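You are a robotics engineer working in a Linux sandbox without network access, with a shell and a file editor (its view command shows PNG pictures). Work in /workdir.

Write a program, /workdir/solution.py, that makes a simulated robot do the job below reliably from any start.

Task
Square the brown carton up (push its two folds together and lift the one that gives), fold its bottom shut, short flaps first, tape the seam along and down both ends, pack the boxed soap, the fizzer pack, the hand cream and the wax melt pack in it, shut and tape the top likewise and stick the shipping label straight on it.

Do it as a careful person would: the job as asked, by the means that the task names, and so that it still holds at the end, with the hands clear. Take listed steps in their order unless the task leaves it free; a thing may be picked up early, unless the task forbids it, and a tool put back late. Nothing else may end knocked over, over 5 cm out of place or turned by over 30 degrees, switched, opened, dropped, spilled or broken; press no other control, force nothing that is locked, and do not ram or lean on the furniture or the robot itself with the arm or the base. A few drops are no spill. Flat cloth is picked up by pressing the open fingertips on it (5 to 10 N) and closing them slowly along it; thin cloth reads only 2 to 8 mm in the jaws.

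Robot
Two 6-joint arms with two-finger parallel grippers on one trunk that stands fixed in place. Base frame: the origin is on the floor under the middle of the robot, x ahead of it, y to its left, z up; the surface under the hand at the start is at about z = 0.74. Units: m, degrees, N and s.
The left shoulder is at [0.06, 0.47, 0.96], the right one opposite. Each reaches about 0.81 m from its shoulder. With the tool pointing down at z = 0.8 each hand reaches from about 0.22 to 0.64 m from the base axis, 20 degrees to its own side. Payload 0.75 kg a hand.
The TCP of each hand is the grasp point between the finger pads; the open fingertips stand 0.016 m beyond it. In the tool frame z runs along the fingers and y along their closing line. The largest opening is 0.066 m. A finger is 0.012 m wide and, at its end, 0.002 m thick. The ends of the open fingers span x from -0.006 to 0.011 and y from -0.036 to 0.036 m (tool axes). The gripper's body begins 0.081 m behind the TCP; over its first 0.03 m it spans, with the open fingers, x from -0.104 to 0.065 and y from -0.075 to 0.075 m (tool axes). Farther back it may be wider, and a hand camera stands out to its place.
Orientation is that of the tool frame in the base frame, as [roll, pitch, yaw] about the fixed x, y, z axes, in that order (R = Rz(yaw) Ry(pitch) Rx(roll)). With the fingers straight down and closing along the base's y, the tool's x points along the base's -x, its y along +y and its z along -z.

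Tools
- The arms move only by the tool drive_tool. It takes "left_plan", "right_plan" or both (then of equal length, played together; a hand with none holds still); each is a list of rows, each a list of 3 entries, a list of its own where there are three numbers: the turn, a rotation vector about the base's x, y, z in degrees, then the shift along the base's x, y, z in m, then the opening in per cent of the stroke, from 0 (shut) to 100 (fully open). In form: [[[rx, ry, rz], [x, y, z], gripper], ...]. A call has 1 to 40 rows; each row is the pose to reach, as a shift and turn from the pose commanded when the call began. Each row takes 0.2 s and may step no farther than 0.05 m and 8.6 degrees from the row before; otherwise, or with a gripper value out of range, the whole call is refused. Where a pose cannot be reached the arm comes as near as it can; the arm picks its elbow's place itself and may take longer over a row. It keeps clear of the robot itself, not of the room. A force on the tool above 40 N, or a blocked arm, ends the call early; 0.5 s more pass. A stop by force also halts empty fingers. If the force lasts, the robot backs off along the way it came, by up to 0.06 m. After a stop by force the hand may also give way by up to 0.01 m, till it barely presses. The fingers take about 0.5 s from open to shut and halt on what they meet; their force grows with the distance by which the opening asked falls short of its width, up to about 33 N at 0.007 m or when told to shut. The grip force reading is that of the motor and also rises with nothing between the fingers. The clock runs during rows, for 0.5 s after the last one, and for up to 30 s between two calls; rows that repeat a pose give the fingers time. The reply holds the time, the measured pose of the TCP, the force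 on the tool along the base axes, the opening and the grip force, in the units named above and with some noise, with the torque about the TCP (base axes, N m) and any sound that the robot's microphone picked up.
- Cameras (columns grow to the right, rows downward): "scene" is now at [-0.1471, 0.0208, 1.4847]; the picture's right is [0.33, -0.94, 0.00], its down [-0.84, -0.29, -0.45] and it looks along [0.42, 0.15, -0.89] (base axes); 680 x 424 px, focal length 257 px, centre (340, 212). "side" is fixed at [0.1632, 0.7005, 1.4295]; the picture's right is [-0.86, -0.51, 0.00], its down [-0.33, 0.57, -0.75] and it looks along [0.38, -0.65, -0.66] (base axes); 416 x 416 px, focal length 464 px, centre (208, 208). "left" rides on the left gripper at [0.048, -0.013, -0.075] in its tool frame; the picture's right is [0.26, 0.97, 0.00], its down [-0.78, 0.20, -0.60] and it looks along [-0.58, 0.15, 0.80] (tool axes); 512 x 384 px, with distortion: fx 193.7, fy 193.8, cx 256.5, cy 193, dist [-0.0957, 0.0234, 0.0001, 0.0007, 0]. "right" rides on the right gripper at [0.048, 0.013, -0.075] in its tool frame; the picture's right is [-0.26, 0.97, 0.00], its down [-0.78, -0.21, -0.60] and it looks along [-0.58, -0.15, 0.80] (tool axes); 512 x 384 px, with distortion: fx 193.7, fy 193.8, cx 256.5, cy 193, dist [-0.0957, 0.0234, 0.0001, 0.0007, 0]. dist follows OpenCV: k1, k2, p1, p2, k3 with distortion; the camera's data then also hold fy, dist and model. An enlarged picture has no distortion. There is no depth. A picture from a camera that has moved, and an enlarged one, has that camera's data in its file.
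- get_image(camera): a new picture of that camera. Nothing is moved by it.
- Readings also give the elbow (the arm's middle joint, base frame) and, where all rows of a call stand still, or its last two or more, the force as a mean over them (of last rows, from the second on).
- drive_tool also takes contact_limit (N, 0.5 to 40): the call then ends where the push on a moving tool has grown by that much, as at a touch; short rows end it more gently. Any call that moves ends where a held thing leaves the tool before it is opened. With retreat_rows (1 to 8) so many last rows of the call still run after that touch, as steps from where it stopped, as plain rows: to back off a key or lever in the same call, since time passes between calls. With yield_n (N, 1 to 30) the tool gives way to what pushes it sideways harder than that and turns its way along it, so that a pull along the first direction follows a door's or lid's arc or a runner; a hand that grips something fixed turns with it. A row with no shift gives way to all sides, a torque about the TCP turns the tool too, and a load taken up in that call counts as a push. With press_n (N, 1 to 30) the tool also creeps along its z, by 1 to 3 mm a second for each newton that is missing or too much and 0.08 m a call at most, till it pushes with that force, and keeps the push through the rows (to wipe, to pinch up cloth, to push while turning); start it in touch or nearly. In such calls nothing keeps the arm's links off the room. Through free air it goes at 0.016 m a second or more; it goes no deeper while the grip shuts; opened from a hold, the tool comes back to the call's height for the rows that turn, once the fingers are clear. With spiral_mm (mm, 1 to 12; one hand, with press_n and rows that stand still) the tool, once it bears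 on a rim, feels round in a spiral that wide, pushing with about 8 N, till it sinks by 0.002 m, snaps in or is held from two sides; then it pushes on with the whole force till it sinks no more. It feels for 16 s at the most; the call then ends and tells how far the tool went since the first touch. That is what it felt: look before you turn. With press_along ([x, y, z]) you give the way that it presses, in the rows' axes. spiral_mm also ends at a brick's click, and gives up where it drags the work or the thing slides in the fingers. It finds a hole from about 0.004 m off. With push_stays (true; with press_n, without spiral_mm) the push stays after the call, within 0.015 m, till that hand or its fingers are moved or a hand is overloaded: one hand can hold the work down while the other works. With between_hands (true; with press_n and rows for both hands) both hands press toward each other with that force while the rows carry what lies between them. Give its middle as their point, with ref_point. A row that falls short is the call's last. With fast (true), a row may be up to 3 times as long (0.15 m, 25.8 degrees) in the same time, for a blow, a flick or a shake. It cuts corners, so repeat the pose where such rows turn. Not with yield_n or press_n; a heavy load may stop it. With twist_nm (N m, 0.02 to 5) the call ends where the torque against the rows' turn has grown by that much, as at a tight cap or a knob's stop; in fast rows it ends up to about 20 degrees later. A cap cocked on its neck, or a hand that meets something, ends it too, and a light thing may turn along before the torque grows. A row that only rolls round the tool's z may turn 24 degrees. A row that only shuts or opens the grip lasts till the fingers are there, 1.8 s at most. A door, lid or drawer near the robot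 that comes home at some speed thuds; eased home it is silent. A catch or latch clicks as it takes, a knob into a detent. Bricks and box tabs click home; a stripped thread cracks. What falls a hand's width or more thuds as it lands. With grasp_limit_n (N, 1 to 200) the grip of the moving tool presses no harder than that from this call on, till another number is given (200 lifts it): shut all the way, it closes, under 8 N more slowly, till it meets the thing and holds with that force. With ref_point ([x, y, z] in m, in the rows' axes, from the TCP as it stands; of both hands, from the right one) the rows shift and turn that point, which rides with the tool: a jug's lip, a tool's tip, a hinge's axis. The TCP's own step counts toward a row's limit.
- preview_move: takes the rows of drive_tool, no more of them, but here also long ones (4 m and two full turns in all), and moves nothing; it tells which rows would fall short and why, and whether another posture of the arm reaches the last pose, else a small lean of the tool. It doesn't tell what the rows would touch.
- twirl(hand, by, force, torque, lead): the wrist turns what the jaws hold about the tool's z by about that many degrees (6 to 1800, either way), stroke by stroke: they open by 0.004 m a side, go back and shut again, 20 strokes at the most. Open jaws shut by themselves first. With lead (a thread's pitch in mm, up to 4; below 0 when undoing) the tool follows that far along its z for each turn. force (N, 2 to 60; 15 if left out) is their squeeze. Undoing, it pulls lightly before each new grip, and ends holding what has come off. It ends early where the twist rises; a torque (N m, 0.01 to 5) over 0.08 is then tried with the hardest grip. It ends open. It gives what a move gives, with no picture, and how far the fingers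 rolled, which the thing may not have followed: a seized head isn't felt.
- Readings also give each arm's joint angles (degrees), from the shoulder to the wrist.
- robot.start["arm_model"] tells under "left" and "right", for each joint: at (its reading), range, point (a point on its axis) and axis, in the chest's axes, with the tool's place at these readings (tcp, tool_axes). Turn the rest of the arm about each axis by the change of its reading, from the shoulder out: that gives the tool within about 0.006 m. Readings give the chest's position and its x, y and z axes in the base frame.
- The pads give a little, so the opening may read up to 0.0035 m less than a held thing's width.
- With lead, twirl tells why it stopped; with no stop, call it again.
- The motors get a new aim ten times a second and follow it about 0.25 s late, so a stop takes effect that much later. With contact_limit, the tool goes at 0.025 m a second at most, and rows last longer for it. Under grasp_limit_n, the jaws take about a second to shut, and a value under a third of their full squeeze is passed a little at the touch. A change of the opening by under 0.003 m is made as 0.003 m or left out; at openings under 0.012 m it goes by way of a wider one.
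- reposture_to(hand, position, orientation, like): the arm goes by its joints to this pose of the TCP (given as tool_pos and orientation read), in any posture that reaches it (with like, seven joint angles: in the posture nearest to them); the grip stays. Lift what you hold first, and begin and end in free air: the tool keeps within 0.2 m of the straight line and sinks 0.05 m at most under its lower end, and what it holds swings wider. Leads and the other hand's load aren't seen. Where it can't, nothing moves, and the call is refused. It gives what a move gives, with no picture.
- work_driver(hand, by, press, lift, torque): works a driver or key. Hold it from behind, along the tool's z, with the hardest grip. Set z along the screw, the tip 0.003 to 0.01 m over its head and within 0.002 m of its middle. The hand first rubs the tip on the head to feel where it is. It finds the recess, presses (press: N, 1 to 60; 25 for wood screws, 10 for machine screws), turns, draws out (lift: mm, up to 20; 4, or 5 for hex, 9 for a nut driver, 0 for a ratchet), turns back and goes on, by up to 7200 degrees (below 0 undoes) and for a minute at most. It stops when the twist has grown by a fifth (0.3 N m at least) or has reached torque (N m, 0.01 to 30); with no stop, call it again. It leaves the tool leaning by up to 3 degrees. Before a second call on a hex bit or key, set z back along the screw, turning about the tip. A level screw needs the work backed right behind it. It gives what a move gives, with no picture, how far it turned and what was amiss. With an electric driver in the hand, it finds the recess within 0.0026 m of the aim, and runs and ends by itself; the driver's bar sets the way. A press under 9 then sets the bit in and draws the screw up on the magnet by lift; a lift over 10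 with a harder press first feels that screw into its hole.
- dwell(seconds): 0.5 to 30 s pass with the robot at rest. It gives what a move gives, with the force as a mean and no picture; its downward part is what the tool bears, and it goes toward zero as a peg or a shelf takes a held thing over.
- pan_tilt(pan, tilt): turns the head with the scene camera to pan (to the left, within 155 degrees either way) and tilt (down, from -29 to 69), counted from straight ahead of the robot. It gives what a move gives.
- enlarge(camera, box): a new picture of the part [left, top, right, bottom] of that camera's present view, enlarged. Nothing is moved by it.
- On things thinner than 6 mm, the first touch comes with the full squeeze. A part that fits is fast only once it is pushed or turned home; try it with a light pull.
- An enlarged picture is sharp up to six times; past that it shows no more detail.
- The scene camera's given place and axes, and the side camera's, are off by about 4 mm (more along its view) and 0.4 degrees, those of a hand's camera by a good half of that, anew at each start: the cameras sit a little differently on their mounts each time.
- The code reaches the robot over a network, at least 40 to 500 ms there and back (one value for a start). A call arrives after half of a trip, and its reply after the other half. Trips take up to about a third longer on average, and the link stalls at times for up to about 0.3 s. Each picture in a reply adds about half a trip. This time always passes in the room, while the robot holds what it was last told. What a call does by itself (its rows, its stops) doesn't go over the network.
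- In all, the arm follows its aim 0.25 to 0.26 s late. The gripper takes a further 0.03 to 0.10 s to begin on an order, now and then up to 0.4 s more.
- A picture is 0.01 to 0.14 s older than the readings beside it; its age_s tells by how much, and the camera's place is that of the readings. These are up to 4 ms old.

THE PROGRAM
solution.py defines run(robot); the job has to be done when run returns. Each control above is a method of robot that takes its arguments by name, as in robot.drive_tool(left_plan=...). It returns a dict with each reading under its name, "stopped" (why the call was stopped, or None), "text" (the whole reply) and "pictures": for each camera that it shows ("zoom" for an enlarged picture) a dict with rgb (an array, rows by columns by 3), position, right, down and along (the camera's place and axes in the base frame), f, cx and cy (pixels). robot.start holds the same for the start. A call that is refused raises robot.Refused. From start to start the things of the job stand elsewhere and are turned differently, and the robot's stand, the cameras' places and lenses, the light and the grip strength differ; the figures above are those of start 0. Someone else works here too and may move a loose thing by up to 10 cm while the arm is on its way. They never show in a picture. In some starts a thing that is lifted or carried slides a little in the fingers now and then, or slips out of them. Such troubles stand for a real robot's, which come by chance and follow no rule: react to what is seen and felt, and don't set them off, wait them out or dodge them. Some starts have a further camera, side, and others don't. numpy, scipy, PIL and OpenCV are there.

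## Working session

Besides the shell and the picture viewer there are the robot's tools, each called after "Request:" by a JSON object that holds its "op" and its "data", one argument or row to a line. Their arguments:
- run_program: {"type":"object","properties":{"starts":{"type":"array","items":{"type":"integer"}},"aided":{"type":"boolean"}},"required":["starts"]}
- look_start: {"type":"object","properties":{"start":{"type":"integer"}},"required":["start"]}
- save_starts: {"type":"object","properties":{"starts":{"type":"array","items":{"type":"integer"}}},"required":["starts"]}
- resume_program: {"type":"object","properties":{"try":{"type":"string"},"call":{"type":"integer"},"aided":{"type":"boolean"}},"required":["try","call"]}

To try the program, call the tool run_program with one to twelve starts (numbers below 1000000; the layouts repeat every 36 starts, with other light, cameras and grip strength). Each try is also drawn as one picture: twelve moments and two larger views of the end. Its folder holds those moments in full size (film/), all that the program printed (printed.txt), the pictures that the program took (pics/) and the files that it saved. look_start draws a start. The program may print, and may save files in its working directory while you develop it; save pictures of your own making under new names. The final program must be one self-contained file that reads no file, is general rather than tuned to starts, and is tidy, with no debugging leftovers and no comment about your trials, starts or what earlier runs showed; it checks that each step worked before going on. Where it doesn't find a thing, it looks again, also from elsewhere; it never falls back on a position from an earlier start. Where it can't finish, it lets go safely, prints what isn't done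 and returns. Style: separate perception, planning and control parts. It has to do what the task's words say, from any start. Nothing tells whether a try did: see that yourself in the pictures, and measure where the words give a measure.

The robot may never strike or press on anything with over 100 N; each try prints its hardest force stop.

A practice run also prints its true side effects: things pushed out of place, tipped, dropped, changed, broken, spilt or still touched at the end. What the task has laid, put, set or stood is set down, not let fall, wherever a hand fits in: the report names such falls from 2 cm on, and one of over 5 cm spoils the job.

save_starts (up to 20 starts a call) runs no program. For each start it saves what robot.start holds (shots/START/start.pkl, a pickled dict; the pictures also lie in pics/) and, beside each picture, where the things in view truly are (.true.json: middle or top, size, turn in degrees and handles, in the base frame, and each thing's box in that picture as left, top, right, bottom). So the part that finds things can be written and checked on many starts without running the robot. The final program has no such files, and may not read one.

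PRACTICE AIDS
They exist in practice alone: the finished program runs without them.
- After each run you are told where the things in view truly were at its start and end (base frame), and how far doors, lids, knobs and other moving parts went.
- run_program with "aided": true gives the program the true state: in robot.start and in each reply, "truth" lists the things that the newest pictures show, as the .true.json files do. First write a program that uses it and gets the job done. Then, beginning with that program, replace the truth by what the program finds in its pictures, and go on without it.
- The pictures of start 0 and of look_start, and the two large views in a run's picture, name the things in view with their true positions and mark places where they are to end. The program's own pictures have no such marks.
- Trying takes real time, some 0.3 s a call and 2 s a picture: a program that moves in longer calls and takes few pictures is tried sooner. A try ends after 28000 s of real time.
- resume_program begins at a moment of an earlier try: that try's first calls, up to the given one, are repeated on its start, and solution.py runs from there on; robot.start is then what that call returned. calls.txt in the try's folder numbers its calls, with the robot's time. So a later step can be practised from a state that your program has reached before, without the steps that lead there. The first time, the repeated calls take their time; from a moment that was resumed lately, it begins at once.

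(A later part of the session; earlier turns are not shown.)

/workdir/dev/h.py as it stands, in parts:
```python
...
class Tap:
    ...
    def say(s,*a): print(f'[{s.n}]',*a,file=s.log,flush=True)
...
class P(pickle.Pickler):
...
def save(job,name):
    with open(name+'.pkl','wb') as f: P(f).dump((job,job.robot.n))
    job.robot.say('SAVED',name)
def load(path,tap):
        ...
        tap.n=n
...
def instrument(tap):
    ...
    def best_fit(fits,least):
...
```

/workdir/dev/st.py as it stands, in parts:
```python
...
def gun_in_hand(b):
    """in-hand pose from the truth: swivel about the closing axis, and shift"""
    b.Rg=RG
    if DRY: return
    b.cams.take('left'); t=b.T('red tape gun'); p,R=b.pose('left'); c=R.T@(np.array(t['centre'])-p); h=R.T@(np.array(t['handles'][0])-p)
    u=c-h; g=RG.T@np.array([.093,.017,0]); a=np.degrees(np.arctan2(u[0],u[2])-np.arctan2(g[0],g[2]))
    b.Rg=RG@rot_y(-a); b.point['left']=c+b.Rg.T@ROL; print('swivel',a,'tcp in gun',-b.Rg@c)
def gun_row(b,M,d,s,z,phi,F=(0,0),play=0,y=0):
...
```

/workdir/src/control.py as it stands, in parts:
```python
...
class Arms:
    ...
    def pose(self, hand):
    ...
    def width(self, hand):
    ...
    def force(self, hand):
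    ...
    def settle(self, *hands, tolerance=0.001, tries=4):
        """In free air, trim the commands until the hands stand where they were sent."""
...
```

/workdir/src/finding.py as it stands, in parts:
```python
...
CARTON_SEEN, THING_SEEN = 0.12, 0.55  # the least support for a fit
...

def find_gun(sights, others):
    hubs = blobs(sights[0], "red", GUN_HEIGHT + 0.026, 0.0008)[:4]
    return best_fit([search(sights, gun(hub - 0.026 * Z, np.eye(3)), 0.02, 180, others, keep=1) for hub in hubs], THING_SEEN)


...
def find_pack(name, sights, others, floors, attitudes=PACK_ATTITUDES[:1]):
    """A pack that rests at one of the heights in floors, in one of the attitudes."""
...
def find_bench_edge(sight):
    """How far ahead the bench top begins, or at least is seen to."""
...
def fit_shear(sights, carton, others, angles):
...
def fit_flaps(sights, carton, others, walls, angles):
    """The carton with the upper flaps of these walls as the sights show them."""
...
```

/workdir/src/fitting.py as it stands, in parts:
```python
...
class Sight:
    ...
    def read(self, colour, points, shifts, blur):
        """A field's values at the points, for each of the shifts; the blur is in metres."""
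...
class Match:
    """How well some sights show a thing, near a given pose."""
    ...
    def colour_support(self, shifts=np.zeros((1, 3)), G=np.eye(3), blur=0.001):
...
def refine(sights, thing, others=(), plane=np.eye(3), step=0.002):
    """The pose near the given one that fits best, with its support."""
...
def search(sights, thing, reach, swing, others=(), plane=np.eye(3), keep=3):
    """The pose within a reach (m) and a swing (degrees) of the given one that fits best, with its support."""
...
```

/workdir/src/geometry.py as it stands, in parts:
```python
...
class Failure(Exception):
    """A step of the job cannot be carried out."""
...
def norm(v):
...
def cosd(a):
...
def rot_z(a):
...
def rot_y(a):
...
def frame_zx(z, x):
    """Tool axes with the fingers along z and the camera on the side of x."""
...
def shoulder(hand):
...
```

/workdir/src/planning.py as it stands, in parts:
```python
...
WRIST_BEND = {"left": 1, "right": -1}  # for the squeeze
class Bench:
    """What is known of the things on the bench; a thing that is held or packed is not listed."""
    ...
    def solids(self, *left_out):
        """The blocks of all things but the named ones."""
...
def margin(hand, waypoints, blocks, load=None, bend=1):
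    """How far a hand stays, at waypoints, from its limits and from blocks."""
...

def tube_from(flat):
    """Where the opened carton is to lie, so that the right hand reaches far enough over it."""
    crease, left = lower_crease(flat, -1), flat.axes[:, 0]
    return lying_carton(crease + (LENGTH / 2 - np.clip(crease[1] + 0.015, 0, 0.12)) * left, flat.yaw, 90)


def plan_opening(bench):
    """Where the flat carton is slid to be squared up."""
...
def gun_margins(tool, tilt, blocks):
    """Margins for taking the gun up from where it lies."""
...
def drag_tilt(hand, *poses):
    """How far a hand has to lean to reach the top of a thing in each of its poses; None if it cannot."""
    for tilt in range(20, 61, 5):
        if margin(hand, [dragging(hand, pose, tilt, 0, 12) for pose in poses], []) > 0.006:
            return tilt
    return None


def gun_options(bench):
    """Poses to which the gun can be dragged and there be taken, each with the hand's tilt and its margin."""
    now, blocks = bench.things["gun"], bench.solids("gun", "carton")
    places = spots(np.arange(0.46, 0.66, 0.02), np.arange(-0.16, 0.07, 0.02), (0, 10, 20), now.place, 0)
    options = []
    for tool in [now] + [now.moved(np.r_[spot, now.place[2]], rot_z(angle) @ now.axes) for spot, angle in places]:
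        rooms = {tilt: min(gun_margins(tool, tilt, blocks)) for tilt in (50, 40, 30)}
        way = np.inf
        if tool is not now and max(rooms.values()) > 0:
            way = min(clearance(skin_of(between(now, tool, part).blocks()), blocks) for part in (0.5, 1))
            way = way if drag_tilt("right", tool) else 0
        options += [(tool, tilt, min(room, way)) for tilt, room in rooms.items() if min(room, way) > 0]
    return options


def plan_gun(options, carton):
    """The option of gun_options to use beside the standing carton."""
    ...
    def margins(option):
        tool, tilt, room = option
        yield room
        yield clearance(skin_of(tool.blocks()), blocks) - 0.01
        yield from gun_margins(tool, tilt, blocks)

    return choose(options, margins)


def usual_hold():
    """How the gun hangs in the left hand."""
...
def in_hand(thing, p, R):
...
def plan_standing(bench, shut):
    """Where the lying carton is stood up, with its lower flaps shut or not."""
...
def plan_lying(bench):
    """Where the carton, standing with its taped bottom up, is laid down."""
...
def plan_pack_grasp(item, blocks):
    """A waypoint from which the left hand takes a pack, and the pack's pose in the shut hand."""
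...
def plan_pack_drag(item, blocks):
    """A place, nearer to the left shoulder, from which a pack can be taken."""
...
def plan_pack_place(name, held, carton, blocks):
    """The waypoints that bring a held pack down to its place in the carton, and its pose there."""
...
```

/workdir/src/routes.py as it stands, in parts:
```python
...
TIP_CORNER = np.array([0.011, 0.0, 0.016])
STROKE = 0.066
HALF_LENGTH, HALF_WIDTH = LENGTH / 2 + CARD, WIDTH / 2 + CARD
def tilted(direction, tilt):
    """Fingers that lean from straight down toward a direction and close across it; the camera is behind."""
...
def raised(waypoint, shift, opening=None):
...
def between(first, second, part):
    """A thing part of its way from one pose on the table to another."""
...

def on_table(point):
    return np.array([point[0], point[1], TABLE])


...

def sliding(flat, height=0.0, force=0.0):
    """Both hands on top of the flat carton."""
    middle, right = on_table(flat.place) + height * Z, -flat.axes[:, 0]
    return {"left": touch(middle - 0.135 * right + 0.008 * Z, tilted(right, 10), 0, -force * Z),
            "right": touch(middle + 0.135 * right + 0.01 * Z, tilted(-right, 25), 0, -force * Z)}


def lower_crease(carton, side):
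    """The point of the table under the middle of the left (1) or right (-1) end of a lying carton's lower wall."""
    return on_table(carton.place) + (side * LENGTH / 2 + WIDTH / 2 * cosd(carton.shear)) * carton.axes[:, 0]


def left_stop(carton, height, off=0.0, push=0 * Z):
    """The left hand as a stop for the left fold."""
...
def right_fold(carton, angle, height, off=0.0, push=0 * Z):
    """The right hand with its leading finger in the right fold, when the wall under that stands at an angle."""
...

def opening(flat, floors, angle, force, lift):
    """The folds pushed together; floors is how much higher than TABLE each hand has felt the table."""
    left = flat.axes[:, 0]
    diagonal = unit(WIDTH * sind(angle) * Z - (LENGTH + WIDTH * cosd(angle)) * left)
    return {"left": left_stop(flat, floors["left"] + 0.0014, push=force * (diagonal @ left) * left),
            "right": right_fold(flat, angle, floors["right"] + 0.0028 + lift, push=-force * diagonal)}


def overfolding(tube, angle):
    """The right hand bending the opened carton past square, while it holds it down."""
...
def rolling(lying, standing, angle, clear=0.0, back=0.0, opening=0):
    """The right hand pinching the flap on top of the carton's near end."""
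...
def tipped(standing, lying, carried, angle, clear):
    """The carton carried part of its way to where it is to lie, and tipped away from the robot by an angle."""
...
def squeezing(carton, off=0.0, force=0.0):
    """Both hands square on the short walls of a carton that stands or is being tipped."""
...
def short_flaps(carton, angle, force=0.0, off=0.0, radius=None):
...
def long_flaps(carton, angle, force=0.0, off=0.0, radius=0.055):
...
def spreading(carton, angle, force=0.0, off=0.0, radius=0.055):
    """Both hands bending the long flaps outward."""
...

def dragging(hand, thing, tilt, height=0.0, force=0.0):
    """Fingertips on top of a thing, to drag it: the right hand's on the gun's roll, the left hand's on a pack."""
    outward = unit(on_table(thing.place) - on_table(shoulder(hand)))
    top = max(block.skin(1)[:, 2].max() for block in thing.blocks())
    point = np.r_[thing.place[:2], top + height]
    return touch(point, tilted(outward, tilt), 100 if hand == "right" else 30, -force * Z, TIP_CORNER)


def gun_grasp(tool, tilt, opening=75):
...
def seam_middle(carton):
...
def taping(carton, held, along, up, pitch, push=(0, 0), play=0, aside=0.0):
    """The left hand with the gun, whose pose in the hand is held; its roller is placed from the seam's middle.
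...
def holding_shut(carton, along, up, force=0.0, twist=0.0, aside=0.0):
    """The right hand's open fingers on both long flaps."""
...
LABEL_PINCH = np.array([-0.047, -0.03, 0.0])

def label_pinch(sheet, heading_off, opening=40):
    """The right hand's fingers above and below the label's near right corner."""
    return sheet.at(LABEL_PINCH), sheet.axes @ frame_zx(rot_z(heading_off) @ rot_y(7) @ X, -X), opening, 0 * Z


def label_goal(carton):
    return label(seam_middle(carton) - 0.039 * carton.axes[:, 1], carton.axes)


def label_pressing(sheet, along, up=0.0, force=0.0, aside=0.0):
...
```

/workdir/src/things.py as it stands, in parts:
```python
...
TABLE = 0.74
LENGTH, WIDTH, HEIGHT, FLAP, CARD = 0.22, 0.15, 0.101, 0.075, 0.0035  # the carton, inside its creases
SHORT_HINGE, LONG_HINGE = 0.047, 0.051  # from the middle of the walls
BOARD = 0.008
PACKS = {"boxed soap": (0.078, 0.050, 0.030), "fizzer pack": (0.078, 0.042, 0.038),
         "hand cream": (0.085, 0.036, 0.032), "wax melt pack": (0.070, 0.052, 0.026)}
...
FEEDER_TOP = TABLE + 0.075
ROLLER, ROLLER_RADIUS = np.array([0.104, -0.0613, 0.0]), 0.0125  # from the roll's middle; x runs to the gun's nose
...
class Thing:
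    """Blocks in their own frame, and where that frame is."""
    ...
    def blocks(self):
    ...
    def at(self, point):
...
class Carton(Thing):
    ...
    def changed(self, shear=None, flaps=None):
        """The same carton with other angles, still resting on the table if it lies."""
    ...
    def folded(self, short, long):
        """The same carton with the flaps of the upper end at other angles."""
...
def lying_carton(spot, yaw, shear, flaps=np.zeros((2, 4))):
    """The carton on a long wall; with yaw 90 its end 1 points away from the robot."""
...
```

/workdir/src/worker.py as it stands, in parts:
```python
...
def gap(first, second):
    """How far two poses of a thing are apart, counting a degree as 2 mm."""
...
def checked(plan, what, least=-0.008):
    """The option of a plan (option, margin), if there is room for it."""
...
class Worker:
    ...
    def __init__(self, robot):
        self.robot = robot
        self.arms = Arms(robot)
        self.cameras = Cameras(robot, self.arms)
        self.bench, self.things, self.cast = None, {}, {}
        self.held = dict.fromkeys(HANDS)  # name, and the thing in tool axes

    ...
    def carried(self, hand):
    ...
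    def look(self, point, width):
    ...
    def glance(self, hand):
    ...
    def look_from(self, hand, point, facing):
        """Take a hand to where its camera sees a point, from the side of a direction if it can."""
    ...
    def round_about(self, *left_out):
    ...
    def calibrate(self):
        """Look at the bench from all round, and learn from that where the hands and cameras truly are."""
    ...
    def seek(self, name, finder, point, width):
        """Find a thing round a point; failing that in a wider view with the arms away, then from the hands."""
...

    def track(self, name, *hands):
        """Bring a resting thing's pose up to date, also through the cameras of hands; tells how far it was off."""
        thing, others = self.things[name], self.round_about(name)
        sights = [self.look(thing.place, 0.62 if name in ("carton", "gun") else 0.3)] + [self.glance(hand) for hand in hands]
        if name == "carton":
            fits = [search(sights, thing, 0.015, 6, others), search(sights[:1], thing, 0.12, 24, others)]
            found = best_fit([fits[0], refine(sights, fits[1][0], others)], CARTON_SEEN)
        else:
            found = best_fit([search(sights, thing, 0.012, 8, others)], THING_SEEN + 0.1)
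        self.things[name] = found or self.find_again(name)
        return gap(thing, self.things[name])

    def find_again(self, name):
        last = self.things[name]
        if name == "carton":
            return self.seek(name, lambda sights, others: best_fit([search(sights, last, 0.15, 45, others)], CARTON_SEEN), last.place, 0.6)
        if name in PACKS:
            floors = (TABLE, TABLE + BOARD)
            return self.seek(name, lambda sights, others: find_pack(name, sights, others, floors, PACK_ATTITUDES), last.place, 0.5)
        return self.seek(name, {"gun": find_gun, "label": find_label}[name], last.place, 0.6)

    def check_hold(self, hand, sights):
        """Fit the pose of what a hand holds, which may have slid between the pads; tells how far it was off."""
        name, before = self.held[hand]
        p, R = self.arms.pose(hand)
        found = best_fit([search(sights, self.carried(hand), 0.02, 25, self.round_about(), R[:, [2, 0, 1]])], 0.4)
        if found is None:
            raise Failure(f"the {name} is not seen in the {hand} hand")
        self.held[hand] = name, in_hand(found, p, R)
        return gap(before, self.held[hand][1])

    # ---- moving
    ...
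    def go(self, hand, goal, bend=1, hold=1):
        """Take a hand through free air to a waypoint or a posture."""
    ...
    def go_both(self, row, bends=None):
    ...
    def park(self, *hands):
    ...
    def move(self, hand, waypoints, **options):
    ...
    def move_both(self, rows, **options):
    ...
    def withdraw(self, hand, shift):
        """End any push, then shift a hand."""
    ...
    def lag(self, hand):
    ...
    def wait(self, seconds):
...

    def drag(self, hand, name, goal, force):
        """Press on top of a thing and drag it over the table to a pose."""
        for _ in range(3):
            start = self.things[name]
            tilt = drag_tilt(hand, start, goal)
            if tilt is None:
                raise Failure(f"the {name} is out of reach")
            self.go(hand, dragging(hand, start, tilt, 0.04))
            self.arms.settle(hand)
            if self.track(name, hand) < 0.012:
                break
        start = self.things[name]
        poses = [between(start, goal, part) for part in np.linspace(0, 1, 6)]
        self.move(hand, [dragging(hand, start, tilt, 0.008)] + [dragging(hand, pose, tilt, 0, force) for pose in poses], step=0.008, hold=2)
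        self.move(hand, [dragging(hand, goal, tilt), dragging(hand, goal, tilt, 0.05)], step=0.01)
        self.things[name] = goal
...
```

```bash
cd /workdir
python3 - <<'E'
s=open('src/routes.py').read()
s=s.replace('''def sliding(flat, height=0.0, force=0.0):''','''def sliding(flat, height=0.0, push=0 * Z):''').replace("tilted(right, 10), 0, -force * Z)","tilted(right, 10), 0, push)").replace("tilted(-right, 25), 0, -force * Z)","tilted(-right, 25), 0, push)")
s=s.replace("def dragging(hand, thing, tilt, height=0.0, force=0.0):","def dragging(hand, thing, tilt, height=0.0, push=0 * Z):").replace('''100 if hand == "right" else 30, -force * Z, TIP_CORNER)''','''100 if hand == "right" else 30, push, TIP_CORNER)''')
s=s.replace('''def on_table(point):''','''def dragged(start, goal, force):
    """Poses and pushes with which a thing is pressed on and dragged from one pose to another."""
    way = goal.place - start.place
    push = force * (0.7 * way / max(norm(way), 0.02) - Z)
    return [(start, -force * Z)] + [(between(start, goal, part), push) for part in np.linspace(0.2, 1, 5)]


def on_table(point):''')
s=s.replace('''def opening(flat, floors''','''def beside_folds(flat, off, heights, push=0 * Z):
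    return {"left": left_stop(flat, heights["left"], off, push), "right": right_fold(flat, 0, heights["right"], off, push)}


def opening(flat, floors''')
open('src/routes.py','w').write(s)
s=open('src/planning.py').read()
s=s.replace("dragging(hand, pose, tilt, 0, 12)","dragging(hand, pose, tilt, 0, -12 * Z)")
s=s.replace('''def gun_options(bench):
    """Poses to which the gun can be dragged and there be taken, each with the hand's tilt and its margin."""''','''def gun_options(bench, may_drag=True):
    """Poses in which the gun lies or to which it can be dragged, each with a tilt for taking it and a margin."""''')
s=s.replace("for spot, angle in places]:\n        rooms","for spot, angle in places if may_drag]:\n        rooms")
s=s.replace('''            way = way if drag_tilt("right", tool) else 0
        options += [(tool, tilt, min(room, way))''','''            way = way if drag_tilt("right", now, tool) else 0
        options += [(tool, tilt, min(room, way))''')
s=s.replace('''        yield from gun_margins(tool, tilt, blocks)

''','''        yield from gun_margins(tool, tilt, blocks)
        if tool is not options[0][0] and drag_tilt("right", tool):
            yield margin("right", [dragging("right", tool, drag_tilt("right", tool))], blocks)

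''')
open('src/planning.py','w').write(s)
s=open('src/worker.py').read()
old=s[s.index("    def drag(self"):]
s=s.replace(old,'''    def approach(self, name, hovering, *cameras):
        """Take hands to the row hovering(thing) beside a thing, again if the thing has been moved meanwhile."""
        for _ in range(4):
            row = hovering(self.things[name])
            for hand in row:
                self.go(hand, row[hand])
            self.arms.settle(*row)
            if self.track(name, *cameras) < 0.012:
                return self.things[name]
        raise Failure(f"the {name} does not stay in its place")

    def drag(self, hand, name, goal, force):
        """Press on top of a thing and drag it over the table to a pose."""
        def tilt_for(thing):
            tilt = drag_tilt(hand, thing, goal)
            if tilt is None:
                raise Failure(f"the {name} is out of reach")
            return tilt

        start = self.approach(name, lambda thing: {hand: dragging(hand, thing, tilt_for(thing), 0.04)}, hand)
        tilt = tilt_for(start)
        self.move(hand, [dragging(hand, start, tilt, 0.008)]
                  + [dragging(hand, pose, tilt, 0, push) for pose, push in dragged(start, goal, force)], step=0.008, hold=2)
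        self.move(hand, [dragging(hand, goal, tilt), dragging(hand, goal, tilt, 0.05)], step=0.01)
        self.things[name] = search([self.look(goal.place, 0.6), self.glance(hand)], goal, 0.06, 30, self.round_about(name))[0]
''')
old=s[s.index("    def track(self"):s.index("    def find_again")]
s=s.replace(old,'''    def track(self, name, *hands):
        """Bring a resting thing's pose up to date, also through the cameras of hands; tells how far it was off."""
        thing, others = self.things[name], self.round_about(name)
        sights = [self.look(thing.place, 0.62 if name in ("carton", "gun") else 0.3)] + [self.glance(hand) for hand in hands]
        if name == "carton":
            found = find_carton(sights, others, [thing])
        else:
            found = best_fit([search(sights, thing, 0.012, 8, others)], THING_SEEN + 0.1)
        self.things[name] = found or self.find_again(name)
        return gap(thing, self.things[name])

    def inspect_carton(self, *guesses, shears=(), walls=(), angles=()):
        """Find the carton in one of the guessed states, and measure its shear and the upper flaps of some walls."""
        def finder(sights, others):
            carton = find_carton(sights, others, guesses)
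            if carton is not None:
                carton = fit_shear(sights, carton, others, shears) if len(shears) else carton
                carton = refine(sights, fit_flaps(sights, carton, others, walls, angles), others)[0]
            return carton

        return self.seek("carton", finder, guesses[0].place, 0.62)

    def review(self):
        """Make sure that the loose things still lie where they were."""
        sights = [self.look((0.56, 0.1, TABLE), 1.0)]
        for name in [name for name in ("gun", *PACKS) if name in self.things and name not in self.packed]:
            match = Match(sights, self.things[name], self.round_about(name))
            if match.patches and match.colour_support()[0] < 0.6:
                self.track(name)

''')
s=s.replace('''            return self.seek(name, lambda sights, others: best_fit([search(sights, last, 0.15, 45, others)], CARTON_SEEN), last.place, 0.6)''','''            return self.inspect_carton(last)''')
s=s.replace("self.bench, self.things, self.cast = None, {}, {}","self.bench, self.things, self.cast, self.packed = None, {}, {}, set()")
open('src/worker.py','w').write(s)
s=open('src/finding.py').read()
s=s.replace('''def find_gun(''','''def find_carton(sights, others, guesses):
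    """The carton, in one of the guessed states and not far from the guessed place."""
    fits = [search(sights, guess, reach, swing, others) for guess in guesses for reach, swing in ((0.015, 6), (0.12, 24))]
    return best_fit(fits, CARTON_SEEN)


def find_gun(''')
s+='''

def tape_cover(sights, carton, others):
    """How much of the near wall's, the top's and the far wall's stretch of the seam shows tape; nan where unseen."""
    top, end = LONG_HINGE + CARD / 2 + 0.001, LENGTH / 2 + CARD + 0.001
    down, along = top - np.linspace(0.008, 0.034, 14), np.linspace(-0.105, 0.105, 43)
    cover = []
    for x, z in ((-end, down), (along, top), (end, down)):
        taped = seen = 0
        for y in (-0.008, 0.008):
            points = carton.place + np.column_stack(np.broadcast_arrays(x, y, z)) @ carton.axes.T
            for sight in sights:
                shown = points[sight.shown(points, carton.blocks() + others)]
                if len(shown):
                    taped, seen = taped + sight.read("tape", shown, np.zeros((1, 3)), 0.001).sum(), seen + len(shown)
        cover.append(taped / seen if seen > 8 else np.nan)
    return np.array(cover)
'''
open('src/finding.py','w').write(s)
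E
cat > src/job.py <<'E'
from worker import *

# ======================================================================
# The job, step by step
# ======================================================================

SHORT_WALLS, LONG_WALLS = (0, 1), (2, 3)
GUN_WEIGHT, GUN_MASS_CENTRE = 5.2, np.array([-0.017, -0.014, -0.003])


class Job(Worker):

    def __init__(self, robot):
        super().__init__(robot)
        self.gun_home = None

    @property
    def carton(self):
        return self.things["carton"]

    def steps(self):
        return [("look round", self.look_round),
                ("square the carton up", self.square_up),
                ("stand it bottom up", lambda: self.stand_up(shut=False)),
                ("fold the short bottom flaps", lambda: self.fold_short_flaps(145, 12)),
                ("fold the long bottom flaps", self.fold_long_flaps),
                ("tape the bottom", self.tape_seam),
                ("lay the carton down", self.lay_down),
                ("stand it upright", lambda: self.stand_up(shut=True)),
                ("spread the top flaps", self.spread_flaps),
                ("pack the four things", self.pack_all),
                ("fold the short top flaps", lambda: self.fold_short_flaps(140, 30)),
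                ("fold the long top flaps", self.fold_long_flaps),
                ("tape the top", self.tape_seam),
                ("put the tape gun back", self.return_gun),
                ("stick the label on", self.stick_label)]

    def look_round(self):
        self.calibrate()
        self.seek("carton", find_flat_carton, (0.35, 0.05, TABLE), 0.7)
        self.seek("gun", find_gun, (0.62, -0.08, TABLE), 0.6)
        self.seek("label", find_label, (0.38, -0.25, FEEDER_TOP), 0.45)
        for name in PACKS:
            self.seek(name, lambda sights, others: find_pack(name, sights, others, [TABLE + BOARD]), (0.53, 0.28, TABLE), 0.75)
        self.bench = Bench(self.things, find_bench_edge(self.look((0.28, 0.07, TABLE), 0.6)))

    # ---- squaring up

    def square_up(self):
        self.slide_carton()
        floors = self.feel_table()
        self.open_carton(floors)
        self.overfold(floors)

    def slide_carton(self):
        """Slide the flat carton to where both hands have room at its folds."""
        goal = checked(plan_opening(self.bench), "square the carton up")
        for _ in range(3):
            if gap(self.carton, goal) < 0.01:
                break
            flat = self.approach("carton", lambda carton: sliding(carton, 0.04))
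            self.move_both([sliding(flat, 0.012)] + [sliding(pose, 0, push) for pose, push in dragged(flat, goal, 4)], step=0.01, hold=2)
            self.move_both([sliding(goal, 0.003), sliding(goal, 0.04)], step=0.012)
            self.inspect_carton(goal)

    def feel_table(self):
        """Set the fingertips beside the folds; tells how much higher than TABLE each hand finds the table."""
        flat = self.approach("carton", lambda carton: beside_folds(carton, 0.012, dict.fromkeys(HANDS, 0.03)))
        self.move_both([beside_folds(flat, 0.01, dict.fromkeys(HANDS, 0.007))], step=0.01)
        self.arms.settle(*HANDS)
        heights = dict.fromkeys(HANDS, -0.002)
        self.move_both([beside_folds(flat, 0.01, heights, -3 * Z)], step=0.003, hold=2)
        floors = {hand: heights[hand] - self.lag(hand)[2] for hand in HANDS}
        self.move_both([beside_folds(flat, 0.01, {"left": floors["left"] + 0.0014, "right": floors["right"] + 0.008})], step=0.003)
        self.arms.settle(*HANDS, tolerance=0.0005)
        return floors

    def open_carton(self, floors):
        """Push the folds together and lift the right one."""
        flat = self.carton
        for stage in ([(2, 2, 0)], [(2, 12, 0)], [(10, 12, 0.003)], [(10, 16, 0.003)], [(10, 20, 0.003)], [(10, 24, 0.003)],
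                      [(20, 22, 0.005)], [(30, 16, 0.005)], [(45, 12, 0.005)], [(60, 9, 0.005), (70, 8, 0.005), (80, 8, 0.005)]):
            self.move_both([opening(flat, floors, *row) for row in stage], step=0.005, hold=2)
            if norm(self.lag("right")) > 0.025:
                raise Failure("the fold did not give")
        middle = lower_crease(flat, 1) - (LENGTH + WIDTH * cosd(80)) / 2 * flat.axes[:, 0]
        if self.inspect_carton(lying_carton(middle, flat.yaw, 80), flat, shears=np.arange(2, 100, 3)).shear < 65:
            raise Failure("the carton has not opened")

    def overfold(self, floors):
        """Bend the creases past square, so that the carton stays open."""
        tube = tube_from(self.carton)
        left = tube.axes[:, 0]
        self.move_both([{"left": left_stop(tube, floors["left"] + 0.0014, push=-4 * left),
                         "right": right_fold(tube, 80, CARD, push=4 * left - 3 * Z)}], step=0.008, hold=2)
        self.move("right", [overfolding(tube, 82)], step=0.004)
        self.things["carton"] = tube
        self.withdraw("left", 0.015 * left + 0.02 * Z)
        self.park("left")
        self.move("right", [overfolding(tube, angle) for angle in range(84, 136, 3)], step=0.006, hold=10)
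        self.move("right", [right_fold(tube, angle, CARD + up) for angle, up in ((130, 0), (120, 0.001), (110, 0.002), (100, 0.004))], step=0.006)
        self.withdraw("right", 0.03 * Z - 0.015 * left)
        if not 70 < self.inspect_carton(tube.changed(shear=85), shears=np.arange(20, 125, 3)).shear < 110:
            raise Failure("the carton does not stay open")

    # ---- turning over

    def stand_up(self, shut):
        """Roll the lying carton onto its far end, by the flap on top of the near one."""
        self.park("left")
        self.review()
        standing = checked(plan_standing(self.bench, shut), "stand the carton up")
        lying = self.approach("carton", lambda carton: {"right": raised(rolling(carton, standing, 0, -0.006, 0.045, 100), 0.06 * Z)})
        self.move("right", [rolling(lying, standing, 0, -0.006, 0.045, 100)])
        self.arms.settle("right")
        self.move("right", [rolling(lying, standing, 0, -0.006, 0, 100)], step=0.01)
        self.move("right", [rolling(lying, standing, 0, -0.006)], hold=4)
        self.robot.say("pinch", self.arms.width("right"))
        self.move("right", [rolling(lying, standing, angle, min(0.018, angle / 800)) for angle in range(5, 91, 5)])
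        self.move("right", [rolling(lying, standing, 90, 0.003)], step=0.004)
        self.robot.say("pinch", self.arms.width("right"))
        self.move("right", [rolling(lying, standing, 90, 0.003, 0, 50)], hold=3)
        self.move("right", [rolling(lying, standing, 90, 0, 0.06, 50)])
        if self.inspect_carton(standing, lying, shears=np.arange(72, 109, 3)).axes[2, 2] < 0.9:
            raise Failure("the carton still lies on its side")

    def lay_down(self):
        """Take the carton between the hands and tip it onto its side."""
        self.review()
        lying = checked(plan_lying(self.bench), "lay the carton down")
        self.track("carton")
        standing = self.carton
        self.go_both({hand: raised(waypoint, 0.03 * Z) for hand, waypoint in squeezing(standing, 0.03).items()}, WRIST_BEND)
        self.move_both([squeezing(standing, 0.015)], step=0.01)
        self.arms.settle(*HANDS)
        self.move_both([squeezing(standing), squeezing(standing, 0, 9)], step=0.005, hold=2)

        def carry(carried, angle, clear=0.015):
            return squeezing(tipped(standing, lying, carried, angle, clear), 0, 9)

        self.move_both([carry(0, 0)], step=0.004, hold=0)
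        self.move_both([carry(part, 0) for part in np.linspace(0.1, 1, 10)] + [carry(1, angle) for angle in range(5, 91, 5)])
        self.move_both([carry(1, 90, 0)], step=0.004)
        down = tipped(standing, lying, 1, 90, 0)
        self.move_both([squeezing(down), squeezing(down, 0.02)], step=0.006)
        self.move_both([{hand: raised(waypoint, 0.08 * Z) for hand, waypoint in squeezing(down, 0.025).items()}])
        if self.inspect_carton(lying, standing).axes[2, 2] > 0.5:
            raise Failure("the carton still stands")

    # ---- flaps

    def fold_short_flaps(self, most, seconds):
        """Bend the short flaps in past level and hold them there, till they stay down."""
        for _ in range(3):
            carton = self.approach("carton", lambda carton: short_flaps(carton, 0, 0, 0.04, 0.11))
            begin = int(max(0, carton.flaps[1, :2].min() - 10))
            self.move_both([short_flaps(carton, angle, off=0.015) for angle in (*range(0, begin, 20), begin)])
            self.arms.settle(*HANDS)
            self.move_both([short_flaps(carton, angle, np.interp(angle, [0, 40], [1, 4])) for angle in (*range(begin, most, 5), most)], step=0.006, hold=2)
            self.wait(seconds)
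            self.move_both([short_flaps(carton, angle) for angle in range(most - 5, 74, -10)]
                           + [short_flaps(carton, 75, off=0.06), short_flaps(carton, 20, 0, 0.06, 0.12)], step=0.01)
            flaps = self.inspect_carton(carton.changed(90).folded(85, carton.flaps[1, 2]), walls=SHORT_WALLS, angles=np.arange(0, 130, 3)).flaps
            if flaps[1, :2].min() >= 79:
                return
            most, seconds = most + 4, 30
        raise Failure("the short flaps do not stay down")

    def fold_long_flaps(self):
        begin = int(min(0, self.carton.flaps[1, 2:].min()))
        carton = self.approach("carton", lambda carton: long_flaps(carton, 0, 0, 0.03 - begin * 0.0016, 0.13))
        self.move_both([long_flaps(carton, begin, 0, 0.02, 0.11), long_flaps(carton, begin, off=0.015)])
        self.arms.settle(*HANDS)
        for angles in (range(begin, 41, 5), range(45, 91, 5)):
            self.move_both([long_flaps(carton, angle, np.interp(angle - begin, [0, 30], [1, 3]) + np.interp(angle, [-30, 30], [0, 3]))
                            for angle in angles], step=0.005)
            self.robot.say("lag", [self.lag(h) for h in HANDS])
            if max(norm(self.lag(hand)) for hand in HANDS) > 0.022:
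                raise Failure("the long flaps jam on the short ones")
        self.wait(10)
        self.move_both([long_flaps(carton, angle) for angle in range(85, 29, -10)] + [long_flaps(carton, 30, 0, 0.04, 0.1)], step=0.008)
        if self.inspect_carton(carton.folded(90, 48), walls=LONG_WALLS, angles=np.arange(-70, 92, 3)).flaps[1, 2:].min() < 35:
            raise Failure("the long flaps spring back too far")

    def spread_flaps(self):
        """Bend the long top flaps outward, out of the way of the packing hand."""
        carton = self.approach("carton", lambda carton: spreading(carton, 0, 0, 0.012, 0.12))
        self.move_both([spreading(carton, 0, off=0.012)])
        self.arms.settle(*HANDS)
        self.move_both([spreading(carton, angle, np.interp(angle, [0, 30], [1, 5])) for angle in range(0, 106, 5)], step=0.005)
        self.wait(3)
        self.move_both([spreading(carton, angle) for angle in range(95, 29, -10)] + [spreading(carton, 30, 0, 0.02, 0.12)], step=0.008)
        self.things["carton"] = carton.folded(0, -58)
        self.park("right")
        if self.inspect_carton(self.carton, walls=LONG_WALLS, angles=np.arange(-100, 40, 3)).flaps[1, 2:].max() > -35:
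            raise Failure("the long flaps are still in the way")

    # ---- taping

    def tape_seam(self):
        self.park("right")
        place, tilt = self.take_gun()
        self.run_tape()
        self.put_gun(place, tilt)
        self.check_tape()

    def take_gun(self):
        """Take the gun by its handle, dragging it within reach first; tells where it lay and the hand's tilt."""
        self.review()
        self.track("gun")
        self.gun_home = self.gun_home or self.things["gun"]
        for _ in range(5):
            option, room = plan_gun(gun_options(self.bench, may_drag=False), self.carton)
            if room < 0.004:
                self.park("left")
                self.drag("right", "gun", checked(plan_gun(gun_options(self.bench), self.carton), "take the tape gun")[0], 12)
                self.park("right")
                continue
            tool, tilt, _ = option
            self.go("left", raised(gun_grasp(tool, tilt), 0.05 * Z))
            self.arms.settle("left")
            if self.track("gun", "left") < 0.012:
                break
        else:
            raise Failure("the tape gun cannot be brought within reach")
        tool = self.things["gun"]
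        grasp = gun_grasp(tool, tilt)
        self.move("left", [grasp], step=0.006, hold=2)
        self.move("left", [gun_grasp(tool, tilt, 0)], hold=4, grasp_limit_n=200)
        self.robot.say("gun width", self.arms.width("left"), "tilt", tilt)
        self.feel_gun()
        del self.things["gun"]
        self.hold_gun(usual_hold())
        self.move("left", [raised(grasp, 0.03 * Z, 0)], step=0.005)
        self.move("left", [raised(grasp, 0.16 * Z - 0.04 * tool.axes[:, 0], 0)], step=0.01, hold=3)
        self.check_gun()
        return tool, tilt

    def hold_gun(self, held):
        self.held["left"] = "gun", held
        self.arms.load["left"], self.arms.point["left"] = (GUN_WEIGHT, held.at(GUN_MASS_CENTRE)), held.at(ROLLER)

    def feel_gun(self):
        if not 0.015 < self.arms.width("left") < 0.03:
            raise Failure("the tape gun's handle is not between the fingers")

    def check_gun(self):
        self.feel_gun()
        self.check_hold("left", [self.glance("left"), self.look(self.carried("left").place, 0.35)])
        self.hold_gun(self.held["left"][1])
        t = in_hand(Thing([], np.zeros(3), np.eye(3)), self.held["left"][1].place, self.held["left"][1].axes)
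        self.robot.say("tcp in gun", t.place * 1000, "swivel", np.degrees(np.arctan2(t.axes[0, 2], -t.axes[2, 2])))

    def put_gun(self, tool, tilt):
        grasp = gun_grasp(tool, tilt, 0)
        self.go("left", raised(grasp, 0.16 * Z - 0.04 * tool.axes[:, 0]))
        self.move("left", [raised(grasp, 0.02 * Z)], step=0.008)
        self.move("left", [(*grasp[:3], -4 * Z)], step=0.004, hold=2)
        self.held["left"], self.things["gun"] = None, tool
        self.arms.load["left"], self.arms.point["left"] = (0.0, np.zeros(3)), np.zeros(3)
        self.move("left", [gun_grasp(tool, tilt, 70)], hold=3)
        self.withdraw("left", 0.06 * Z)

    def run_tape(self):
        """Hold the flaps down with the right hand and run the gun up the near wall, along the seam and down the far wall."""
        carton = self.carton

        def stroke(*rows, step=0.003, swing=2):
            self.move("left", [taping(carton, self.held["left"][1], *row) for row in rows], step=step, swing=swing, hold=2)
            self.feel_gun()
            r = (self.carried("left").at(ROLLER) - seam_middle(carton)) @ carton.axes
            self.robot.say("roller", (r * 1000).round(), "F", self.arms.force("left"))

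        def hold(*rows, step):
            self.move("right", [holding_shut(carton, *row) for row in rows], step=step, hold=2)

        self.go("left", taping(carton, self.held["left"][1], 0, 0.08, 85, aside=0.2))
        carton = self.approach("carton", lambda carton: {"right": holding_shut(carton, 0.07, 0.075)})
        hold((0.07, 0.036, 2), (0.07, 0.002, 8), step=0.004)
        hold(*[(0.07, 0.002, 8, twist) for twist in range(5, 46, 5)], (0.07, 0.002, 16, 45), step=0.03)
        carton = self.inspect_carton(carton.folded(90, 90))
        stroke((-0.08, 0.075, 90, (0, 0), 0, 0.16), (-0.145, 0.055, 90, (0, 0), 0, 0.05), (-0.145, 0.025, 90), (-0.145, -0.05, 90), step=0.015, swing=4)
        self.arms.settle("left")
        self.check_gun()
        wall = HALF_LENGTH + ROLLER_RADIUS
        stroke((-wall, -0.057, 90), (-wall, -0.057, 90, (9, 0)), (-wall, -0.002, 90, (9, 1)))
        stroke((-wall, 0.011, 90, (9, 1)), (-0.112, 0.015, 90, (5, -2)), (-0.1, 0.015, 90, (3, -9)), (-0.065, 0.015, 90, (2, -11)))
        hold((0.07, 0.004, 0, 45), (0.07, 0.024, 0, 45), (0.07, 0.054, 0, 45, -0.12), (-0.03, 0.084, 0, 30, -0.17), step=0.01)
        stroke((0, 0.015, 65, (2, -10)), (0.08, 0.015, 40, (2, -9)))
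        hold((-0.06, 0.034), step=0.03)
        hold((-0.06, 0.002, 16), step=0.005)
        stroke((0.1, 0.015, 27, (2, -8), -1), (0.12, 0.015, 27, (1, -5), -1), (0.14, 0.011, 28, (0, -1)))
        stroke((0.14, -0.005, 30), (wall, -0.005, 33, (-7, -1), 1))
        stroke((wall, -0.052, 33, (-8, -2), 1))
        stroke((wall, -0.052, 45, (-7, -1), 1), (wall, -0.052, 58, (-6, 0), 1))
        stroke((0.16, -0.047, 58, (0, 0), 1), (0.2, 0.055, 58, (0, 0), 1), step=0.006)
        self.withdraw("right", 0.05 * Z)
        self.park("right")

    def check_tape(self):
        carton = self.carton
        far_wall = carton.at(np.array([HALF_LENGTH, 0, 0.03]))
        sights = [self.look_from("left", far_wall, carton.axes[:, 0]), self.look(carton.place, 0.4)]
        carton = self.things["carton"] = find_carton(sights[1:], self.round_about("carton"), [carton]) or carton
        cover = tape_cover(sights, carton, [])
        self.robot.say("tape", cover)
        if (cover < 0.6).any():
            raise Failure("the tape does not cover the seam and both ends")

    def return_gun(self):
        self.park("left")
        for _ in range(3):
            self.track("gun")
            if gap(self.things["gun"], self.gun_home) < 0.03:
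                return
            self.drag("right", "gun", self.gun_home, 12)
        raise Failure("the tape gun is not back in its place")

    # ---- packing

    def pack_all(self):
        self.park("right")
        self.review()
        for name in sorted(set(PACKS) - self.packed, key=lambda name: norm(self.things[name].place - shoulder("left"))):
            self.take_pack(name)
            self.place_pack(name)

    def take_pack(self, name):
        def plan(item):
            return plan_pack_grasp(item, self.bench.solids(name, "board"))

        if plan(self.things[name])[1] < 0.001:
            goal = checked(plan_pack_drag(self.things[name], self.bench.solids(name, "board")), f"pull the {name} nearer")
            self.drag("left", name, goal, 4)
        item = self.approach(name, lambda item: {"left": raised(checked(plan(item), f"take the {name}")[0], 0.04 * Z)}, "left")
        grasp, held = checked(plan(item), f"take the {name}")
        self.move("left", [raised(grasp, 0.025 * Z), grasp], step=0.008)
        self.move("left", [raised(grasp, 0 * Z, 0)], hold=6, grasp_limit_n=12)
        self.robot.say("pack width", self.arms.width("left"))
        self.feel_pack(name, held)
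        del self.things[name]
        self.held["left"] = name, held
        self.move("left", [raised(grasp, 0.05 * Z, 0)], step=0.012)

    def feel_pack(self, name, held):
        if abs(self.arms.width("left") - 2 * np.abs(held.axes[1]) @ held.parts[0].half) > 0.007:
            raise Failure(f"the {name} is not between the fingers")

    def place_pack(self, name):
        def plan():
            return checked(plan_pack_place(name, self.held["left"][1], self.carton, self.bench.solids()), f"put the {name} in")

        self.go("left", plan()[0][0])
        self.arms.settle("left")
        self.feel_pack(name, self.held["left"][1])
        self.robot.say("hold off", self.check_hold("left", [self.glance("left")]))
        self.track("carton")
        way, item = plan()
        self.move("left", way[:-1], step=0.015)
        self.move("left", way[-1:], step=0.005, hold=2)
        self.robot.say("lag", self.lag("left"))
        self.move("left", [raised(way[-1], 0 * Z, (self.arms.width("left") + 0.013) / STROKE * 100)], hold=3)
        self.held["left"], self.things[name] = None, item
        self.move("left", way[-2::-1], step=0.015)
        sights = [self.glance("left"), self.look(self.carton.place, 0.4)]
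        self.things[name] = best_fit([search(sights, item, 0.03, 30, self.round_about(name))], 0.4)
        if self.things[name] is None:
            self.things[name] = item
            raise Failure(f"the {name} is not seen in the carton")
        self.robot.say("packed off", (self.things[name].place - item.place) @ self.carton.axes * 1000)
        self.packed.add(name)

    # ---- the label

    def stick_label(self):
        self.park("left")
        self.track("carton")
        sheet = self.approach("label", lambda sheet: {"right": label_pinch(sheet, 70, 40, 0.045)}, "right")
        pinch = label_pinch(sheet, 70)
        self.move("right", [pinch], step=0.005)
        self.arms.settle("right")
        self.move("right", [label_pinch(sheet, 70, 0)], hold=4, grasp_limit_n=200)
        self.robot.say("label width", self.arms.width("right"))
        self.move("right", [raised(pinch, 0.02 * Z - 0.005 * sheet.axes[:, 0], 0)], step=0.003)
        self.move("right", [raised(pinch, 0.08 * Z - 0.01 * sheet.axes[:, 0], 0)], step=0.004)
        del self.things["label"]
        goal = label_goal(self.carton)
        pinch = label_pinch(goal, 70, 0)
        self.move("right", [raised(label_pinch(sheet, 70, 0), 0.16 * Z), raised(pinch, 0.12 * Z), raised(pinch, 0.05 * Z + 0.003 * goal.axes[:, 0])], step=0.012)
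        self.arms.settle("right")
        self.look(goal.place + 0.04 * Z, 0.25), self.glance("right")
        self.move("right", [raised(pinch, 0.025 * Z + 0.003 * goal.axes[:, 0]), raised(pinch, 0.009 * Z)], step=0.003)
        self.go("left", label_pressing(goal, 0.038, 0.06))
        self.arms.settle("left")

        def press(*places):
            self.move("left", [label_pressing(goal, along, *row) for along in places
                               for row in ((0.015,), (0.003,), (0, 8), (0, 8), (0.003,), (0.015,))][:-2], step=0.005, hold=2)

        press(0.042, 0.015)
        self.move("right", [raised(pinch, 0.013 * Z, 20)], hold=3)
        self.move("right", [raised(label_pinch(goal, 70, 20, 0.05), 0.013 * Z)], step=0.003)
        self.move("right", [raised(label_pinch(goal, 70, 20, 0.12), 0.06 * Z)])
        self.withdraw("left", 0.015 * Z)
        press(-0.005, -0.038)
        self.withdraw("left", 0.05 * Z)
        self.park(*HANDS)
        self.things["label"] = goal
        self.robot.say("label off", self.track("label"))
E
python3 - <<'E'
s=open('src/routes.py').read()
old=s[s.index("def label_pinch"):s.index("def label_goal")]
s=s.replace(old,'''def label_pinch(sheet, heading_off, opening=40, back=0.0):
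    """The right hand's fingers above and below the label's near right corner."""
    axes = sheet.axes @ frame_zx(rot_z(heading_off) @ rot_y(7) @ X, -X)
    return sheet.at(LABEL_PINCH) - back * axes[:, 2], axes, opening, 0 * Z


''')
open('src/routes.py','w').write(s)
s=open('src/planning.py').read()
s=s.replace('''    crease, left = lower_crease(flat, -1), flat.axes[:, 0]
    return lying_carton(crease + (LENGTH / 2 - np.clip(crease[1] + 0.015, 0, 0.12)) * left, flat.yaw, 90)''','''    crease, left = lower_crease(carton, -1), carton.axes[:, 0]
    return lying_carton(crease + (LENGTH / 2 - np.clip(crease[1] + 0.015, 0, 0.12)) * left, carton.yaw, 90)''').replace("def tube_from(flat):","def tube_from(carton):")
open('src/planning.py','w').write(s)
s=open('src/routes.py').read()
s=s.replace("(side * LENGTH / 2 + WIDTH / 2 * cosd(carton.shear))","(side * LENGTH / 2 + WIDTH / 2 * cosd(carton.shear))")
s=open('src/job.py').read()
s=s.replace("lower_crease(flat, 1) - (LENGTH + WIDTH * cosd(80)) / 2 * flat.axes[:, 0]","lower_crease(flat, 1) - (LENGTH + WIDTH * cosd(80)) / 2 * flat.axes[:, 0]")
open('src/job.py','w').write(s)
E
cat >> dev/h.py <<'E'
import traceback
def drive(robot,folder=None,first=0,last=99):
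    """run steps first..last-1; with folder, resume from its state after step first-1"""
    import job as J
    tap=Tap(robot); instrument(tap)
    job=load(f'/workdir/runs/{folder}/s{first}.pkl',tap) if folder else J.Job(tap)
    if folder and 'left_tool_pos' not in tap.start: job.wait(.5)
    for i,(name,step) in list(enumerate(job.steps()))[first:last]:
        tap.say('==',i,name)
        try: step()
        except Exception as e:
            print('FAILED',i,name,repr(e),'call',tap.n); tap.say('FAILED',traceback.format_exc(limit=-3)); save(job,'failed'); return
        save(job,f's{i+1}')
    print('done',tap.n)
E
cat > solution.py <<'E'
import sys; sys.path.insert(0,'/workdir/dev')
from h import *
def run(robot): drive(robot)
E
python3 -c "
import sys; sys.path.insert(0,'dev'); import h, job"
```

```text
(no output)
```

Request:
{"op": "run_program", "data": {
  "starts": [11],
  "aided": true
}}

```text
start 11: the program ran to its end; ended at 210 s after 89 calls; force stops 1, the hardest at 40 N; side effects: order carton is still touched; order carton back is still touched; order carton left is still touched; picture: runs/068_start11/film.png
truly, at the start (base frame, m): brown carton middle [0.413, 0.078, 0.742], turned -84.0 degrees; boxed soap middle [0.683, 0.194, 0.763], turned 121.0 degrees; brown carton inside top [0.369, 0.074, 0.818], turned -84.0 degrees; fizzer pack middle [0.63, 0.283, 0.767], turned 121.0 degrees; hand cream middle [0.612, 0.154, 0.764], turned 121.0 degrees; wax melt pack middle [0.56, 0.245, 0.761], turned 121.0 degrees; shipping label middle [0.361, -0.267, 0.815], turned -103.0 degrees; brown carton back bottom flap middle [0.339, -0.08, 0.751], turned to 0.0 degrees (shut 90.0, open 0.0); pink rosette middle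 [0.538, 0.474, 0.786], turned -90.0 degrees; brown carton back wall middle [0.428, -0.071, 0.751], turned to 178.0 degrees (shut 90.0, open 0.0); brown carton front bottom flap middle [0.325, 0.069, 0.742], turned to 0.0 degrees (shut 90.0, open 0.0); brown carton left bottom flap middle [0.325, 0.105, 0.748], turned to 0.0 degrees (shut 90.0, open 0.0); brown carton left wall middle [0.41, 0.113, 0.748], turned to 2.0 degrees (shut 90.0, open 0.0); label feeder middle [0.386, -0.272, 0.777], turned -103.0 degrees; brown carton left top flap middle [0.494, 0.121, 0.748], turned to 0.0 degrees (shut 90.0, open 0.0); hat box price card middle [0.612, 0.47, 0.783], turned -90.0 degrees
truly, at the end (base frame, m): brown carton middle [0.342, 0.111, 0.747], turned -95.0 degrees; boxed soap middle [0.683, 0.194, 0.763], turned 121.0 degrees; brown carton inside top [0.298, 0.118, 0.824], turned -95.0 degrees; fizzer pack middle [0.63, 0.283, 0.767], turned 121.0 degrees; hand cream middle [0.612, 0.154, 0.764], turned 121.0 degrees; wax melt pack middle [0.56, 0.245, 0.761], turned 121.0 degrees; shipping label middle [0.361, -0.267, 0.815], turned -103.0 degrees; brown carton left wall middle [0.346, 0.146, 0.756], turned to 4.9 degrees (shut 90.0, open 0.0); brown carton back wall middle [0.329, -0.037, 0.771], turned to 175.1 degrees (shut 90.0, open 0.0); brown carton left top flap middle [0.43, 0.139, 0.756], turned to 0.0 degrees (shut 90.0, open 0.0); brown carton left bottom flap middle [0.261, 0.154, 0.756], turned to 0.0 degrees (shut 90.0, open 0.0); brown carton back top flap middle [0.418, -0.045, 0.771], turned to 0.0 degrees (shut 90.0, open 0.0); brown carton back bottom flap middle [0.241, -0.029, 0.77], turned to 0.4 degrees (shut 90.0, open 0.0); brown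 carton front top flap middle [0.431, 0.103, 0.747], turned to 0.0 degrees (shut 90.0, open 0.0); brown carton front bottom flap middle [0.254, 0.119, 0.747], turned to 0.2 degrees (shut 90.0, open 0.0); label feeder middle [0.386, -0.272, 0.777], turned -103.0 degrees
truly, parts that move: brown carton back bottom flap turns from 90 (shut) to 0 (open) degrees: 0 at the start, 0 to 0.5 on the way, 0.4 at the end; brown carton back wall turns from 90 (shut) to 0 (open) degrees: 178 at the start, 168.7 to 178 on the way, 175.1 at the end; brown carton front bottom flap turns from 90 (shut) to 0 (open) degrees: 0 at the start, 0 to 0.2 on the way, 0.2 at the end; brown carton left bottom flap turns from 90 (shut) to 0 (open) degrees: 0 at the start, 0 to 0 on the way, 0 at the end; brown carton left wall turns from 90 (shut) to 0 (open) degrees: 2 at the start, 2 to 11.3 on the way, 4.9 at the end; brown carton left top flap turns from 90 (shut) to 0 (open) degrees: 0 at the start, 0 to 0 on the way, 0 at the end; brown carton front top flap turns from 90 (shut) to 0 (open) degrees: 0 at the start, 0 to 0 on the way, 0 at the end; brown carton back top flap turns from 90 (shut) to 0 (open) degrees: 0 at the start, 0 to 0 on the way, 0 at the end
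FAILED 1 square the carton up Failure('a move ended early: stopped in row 2 (left hand): the force on the tool passed its limit at 40 N (the readings are from after the stop); the commanded pose is now the measured one') call 89
```

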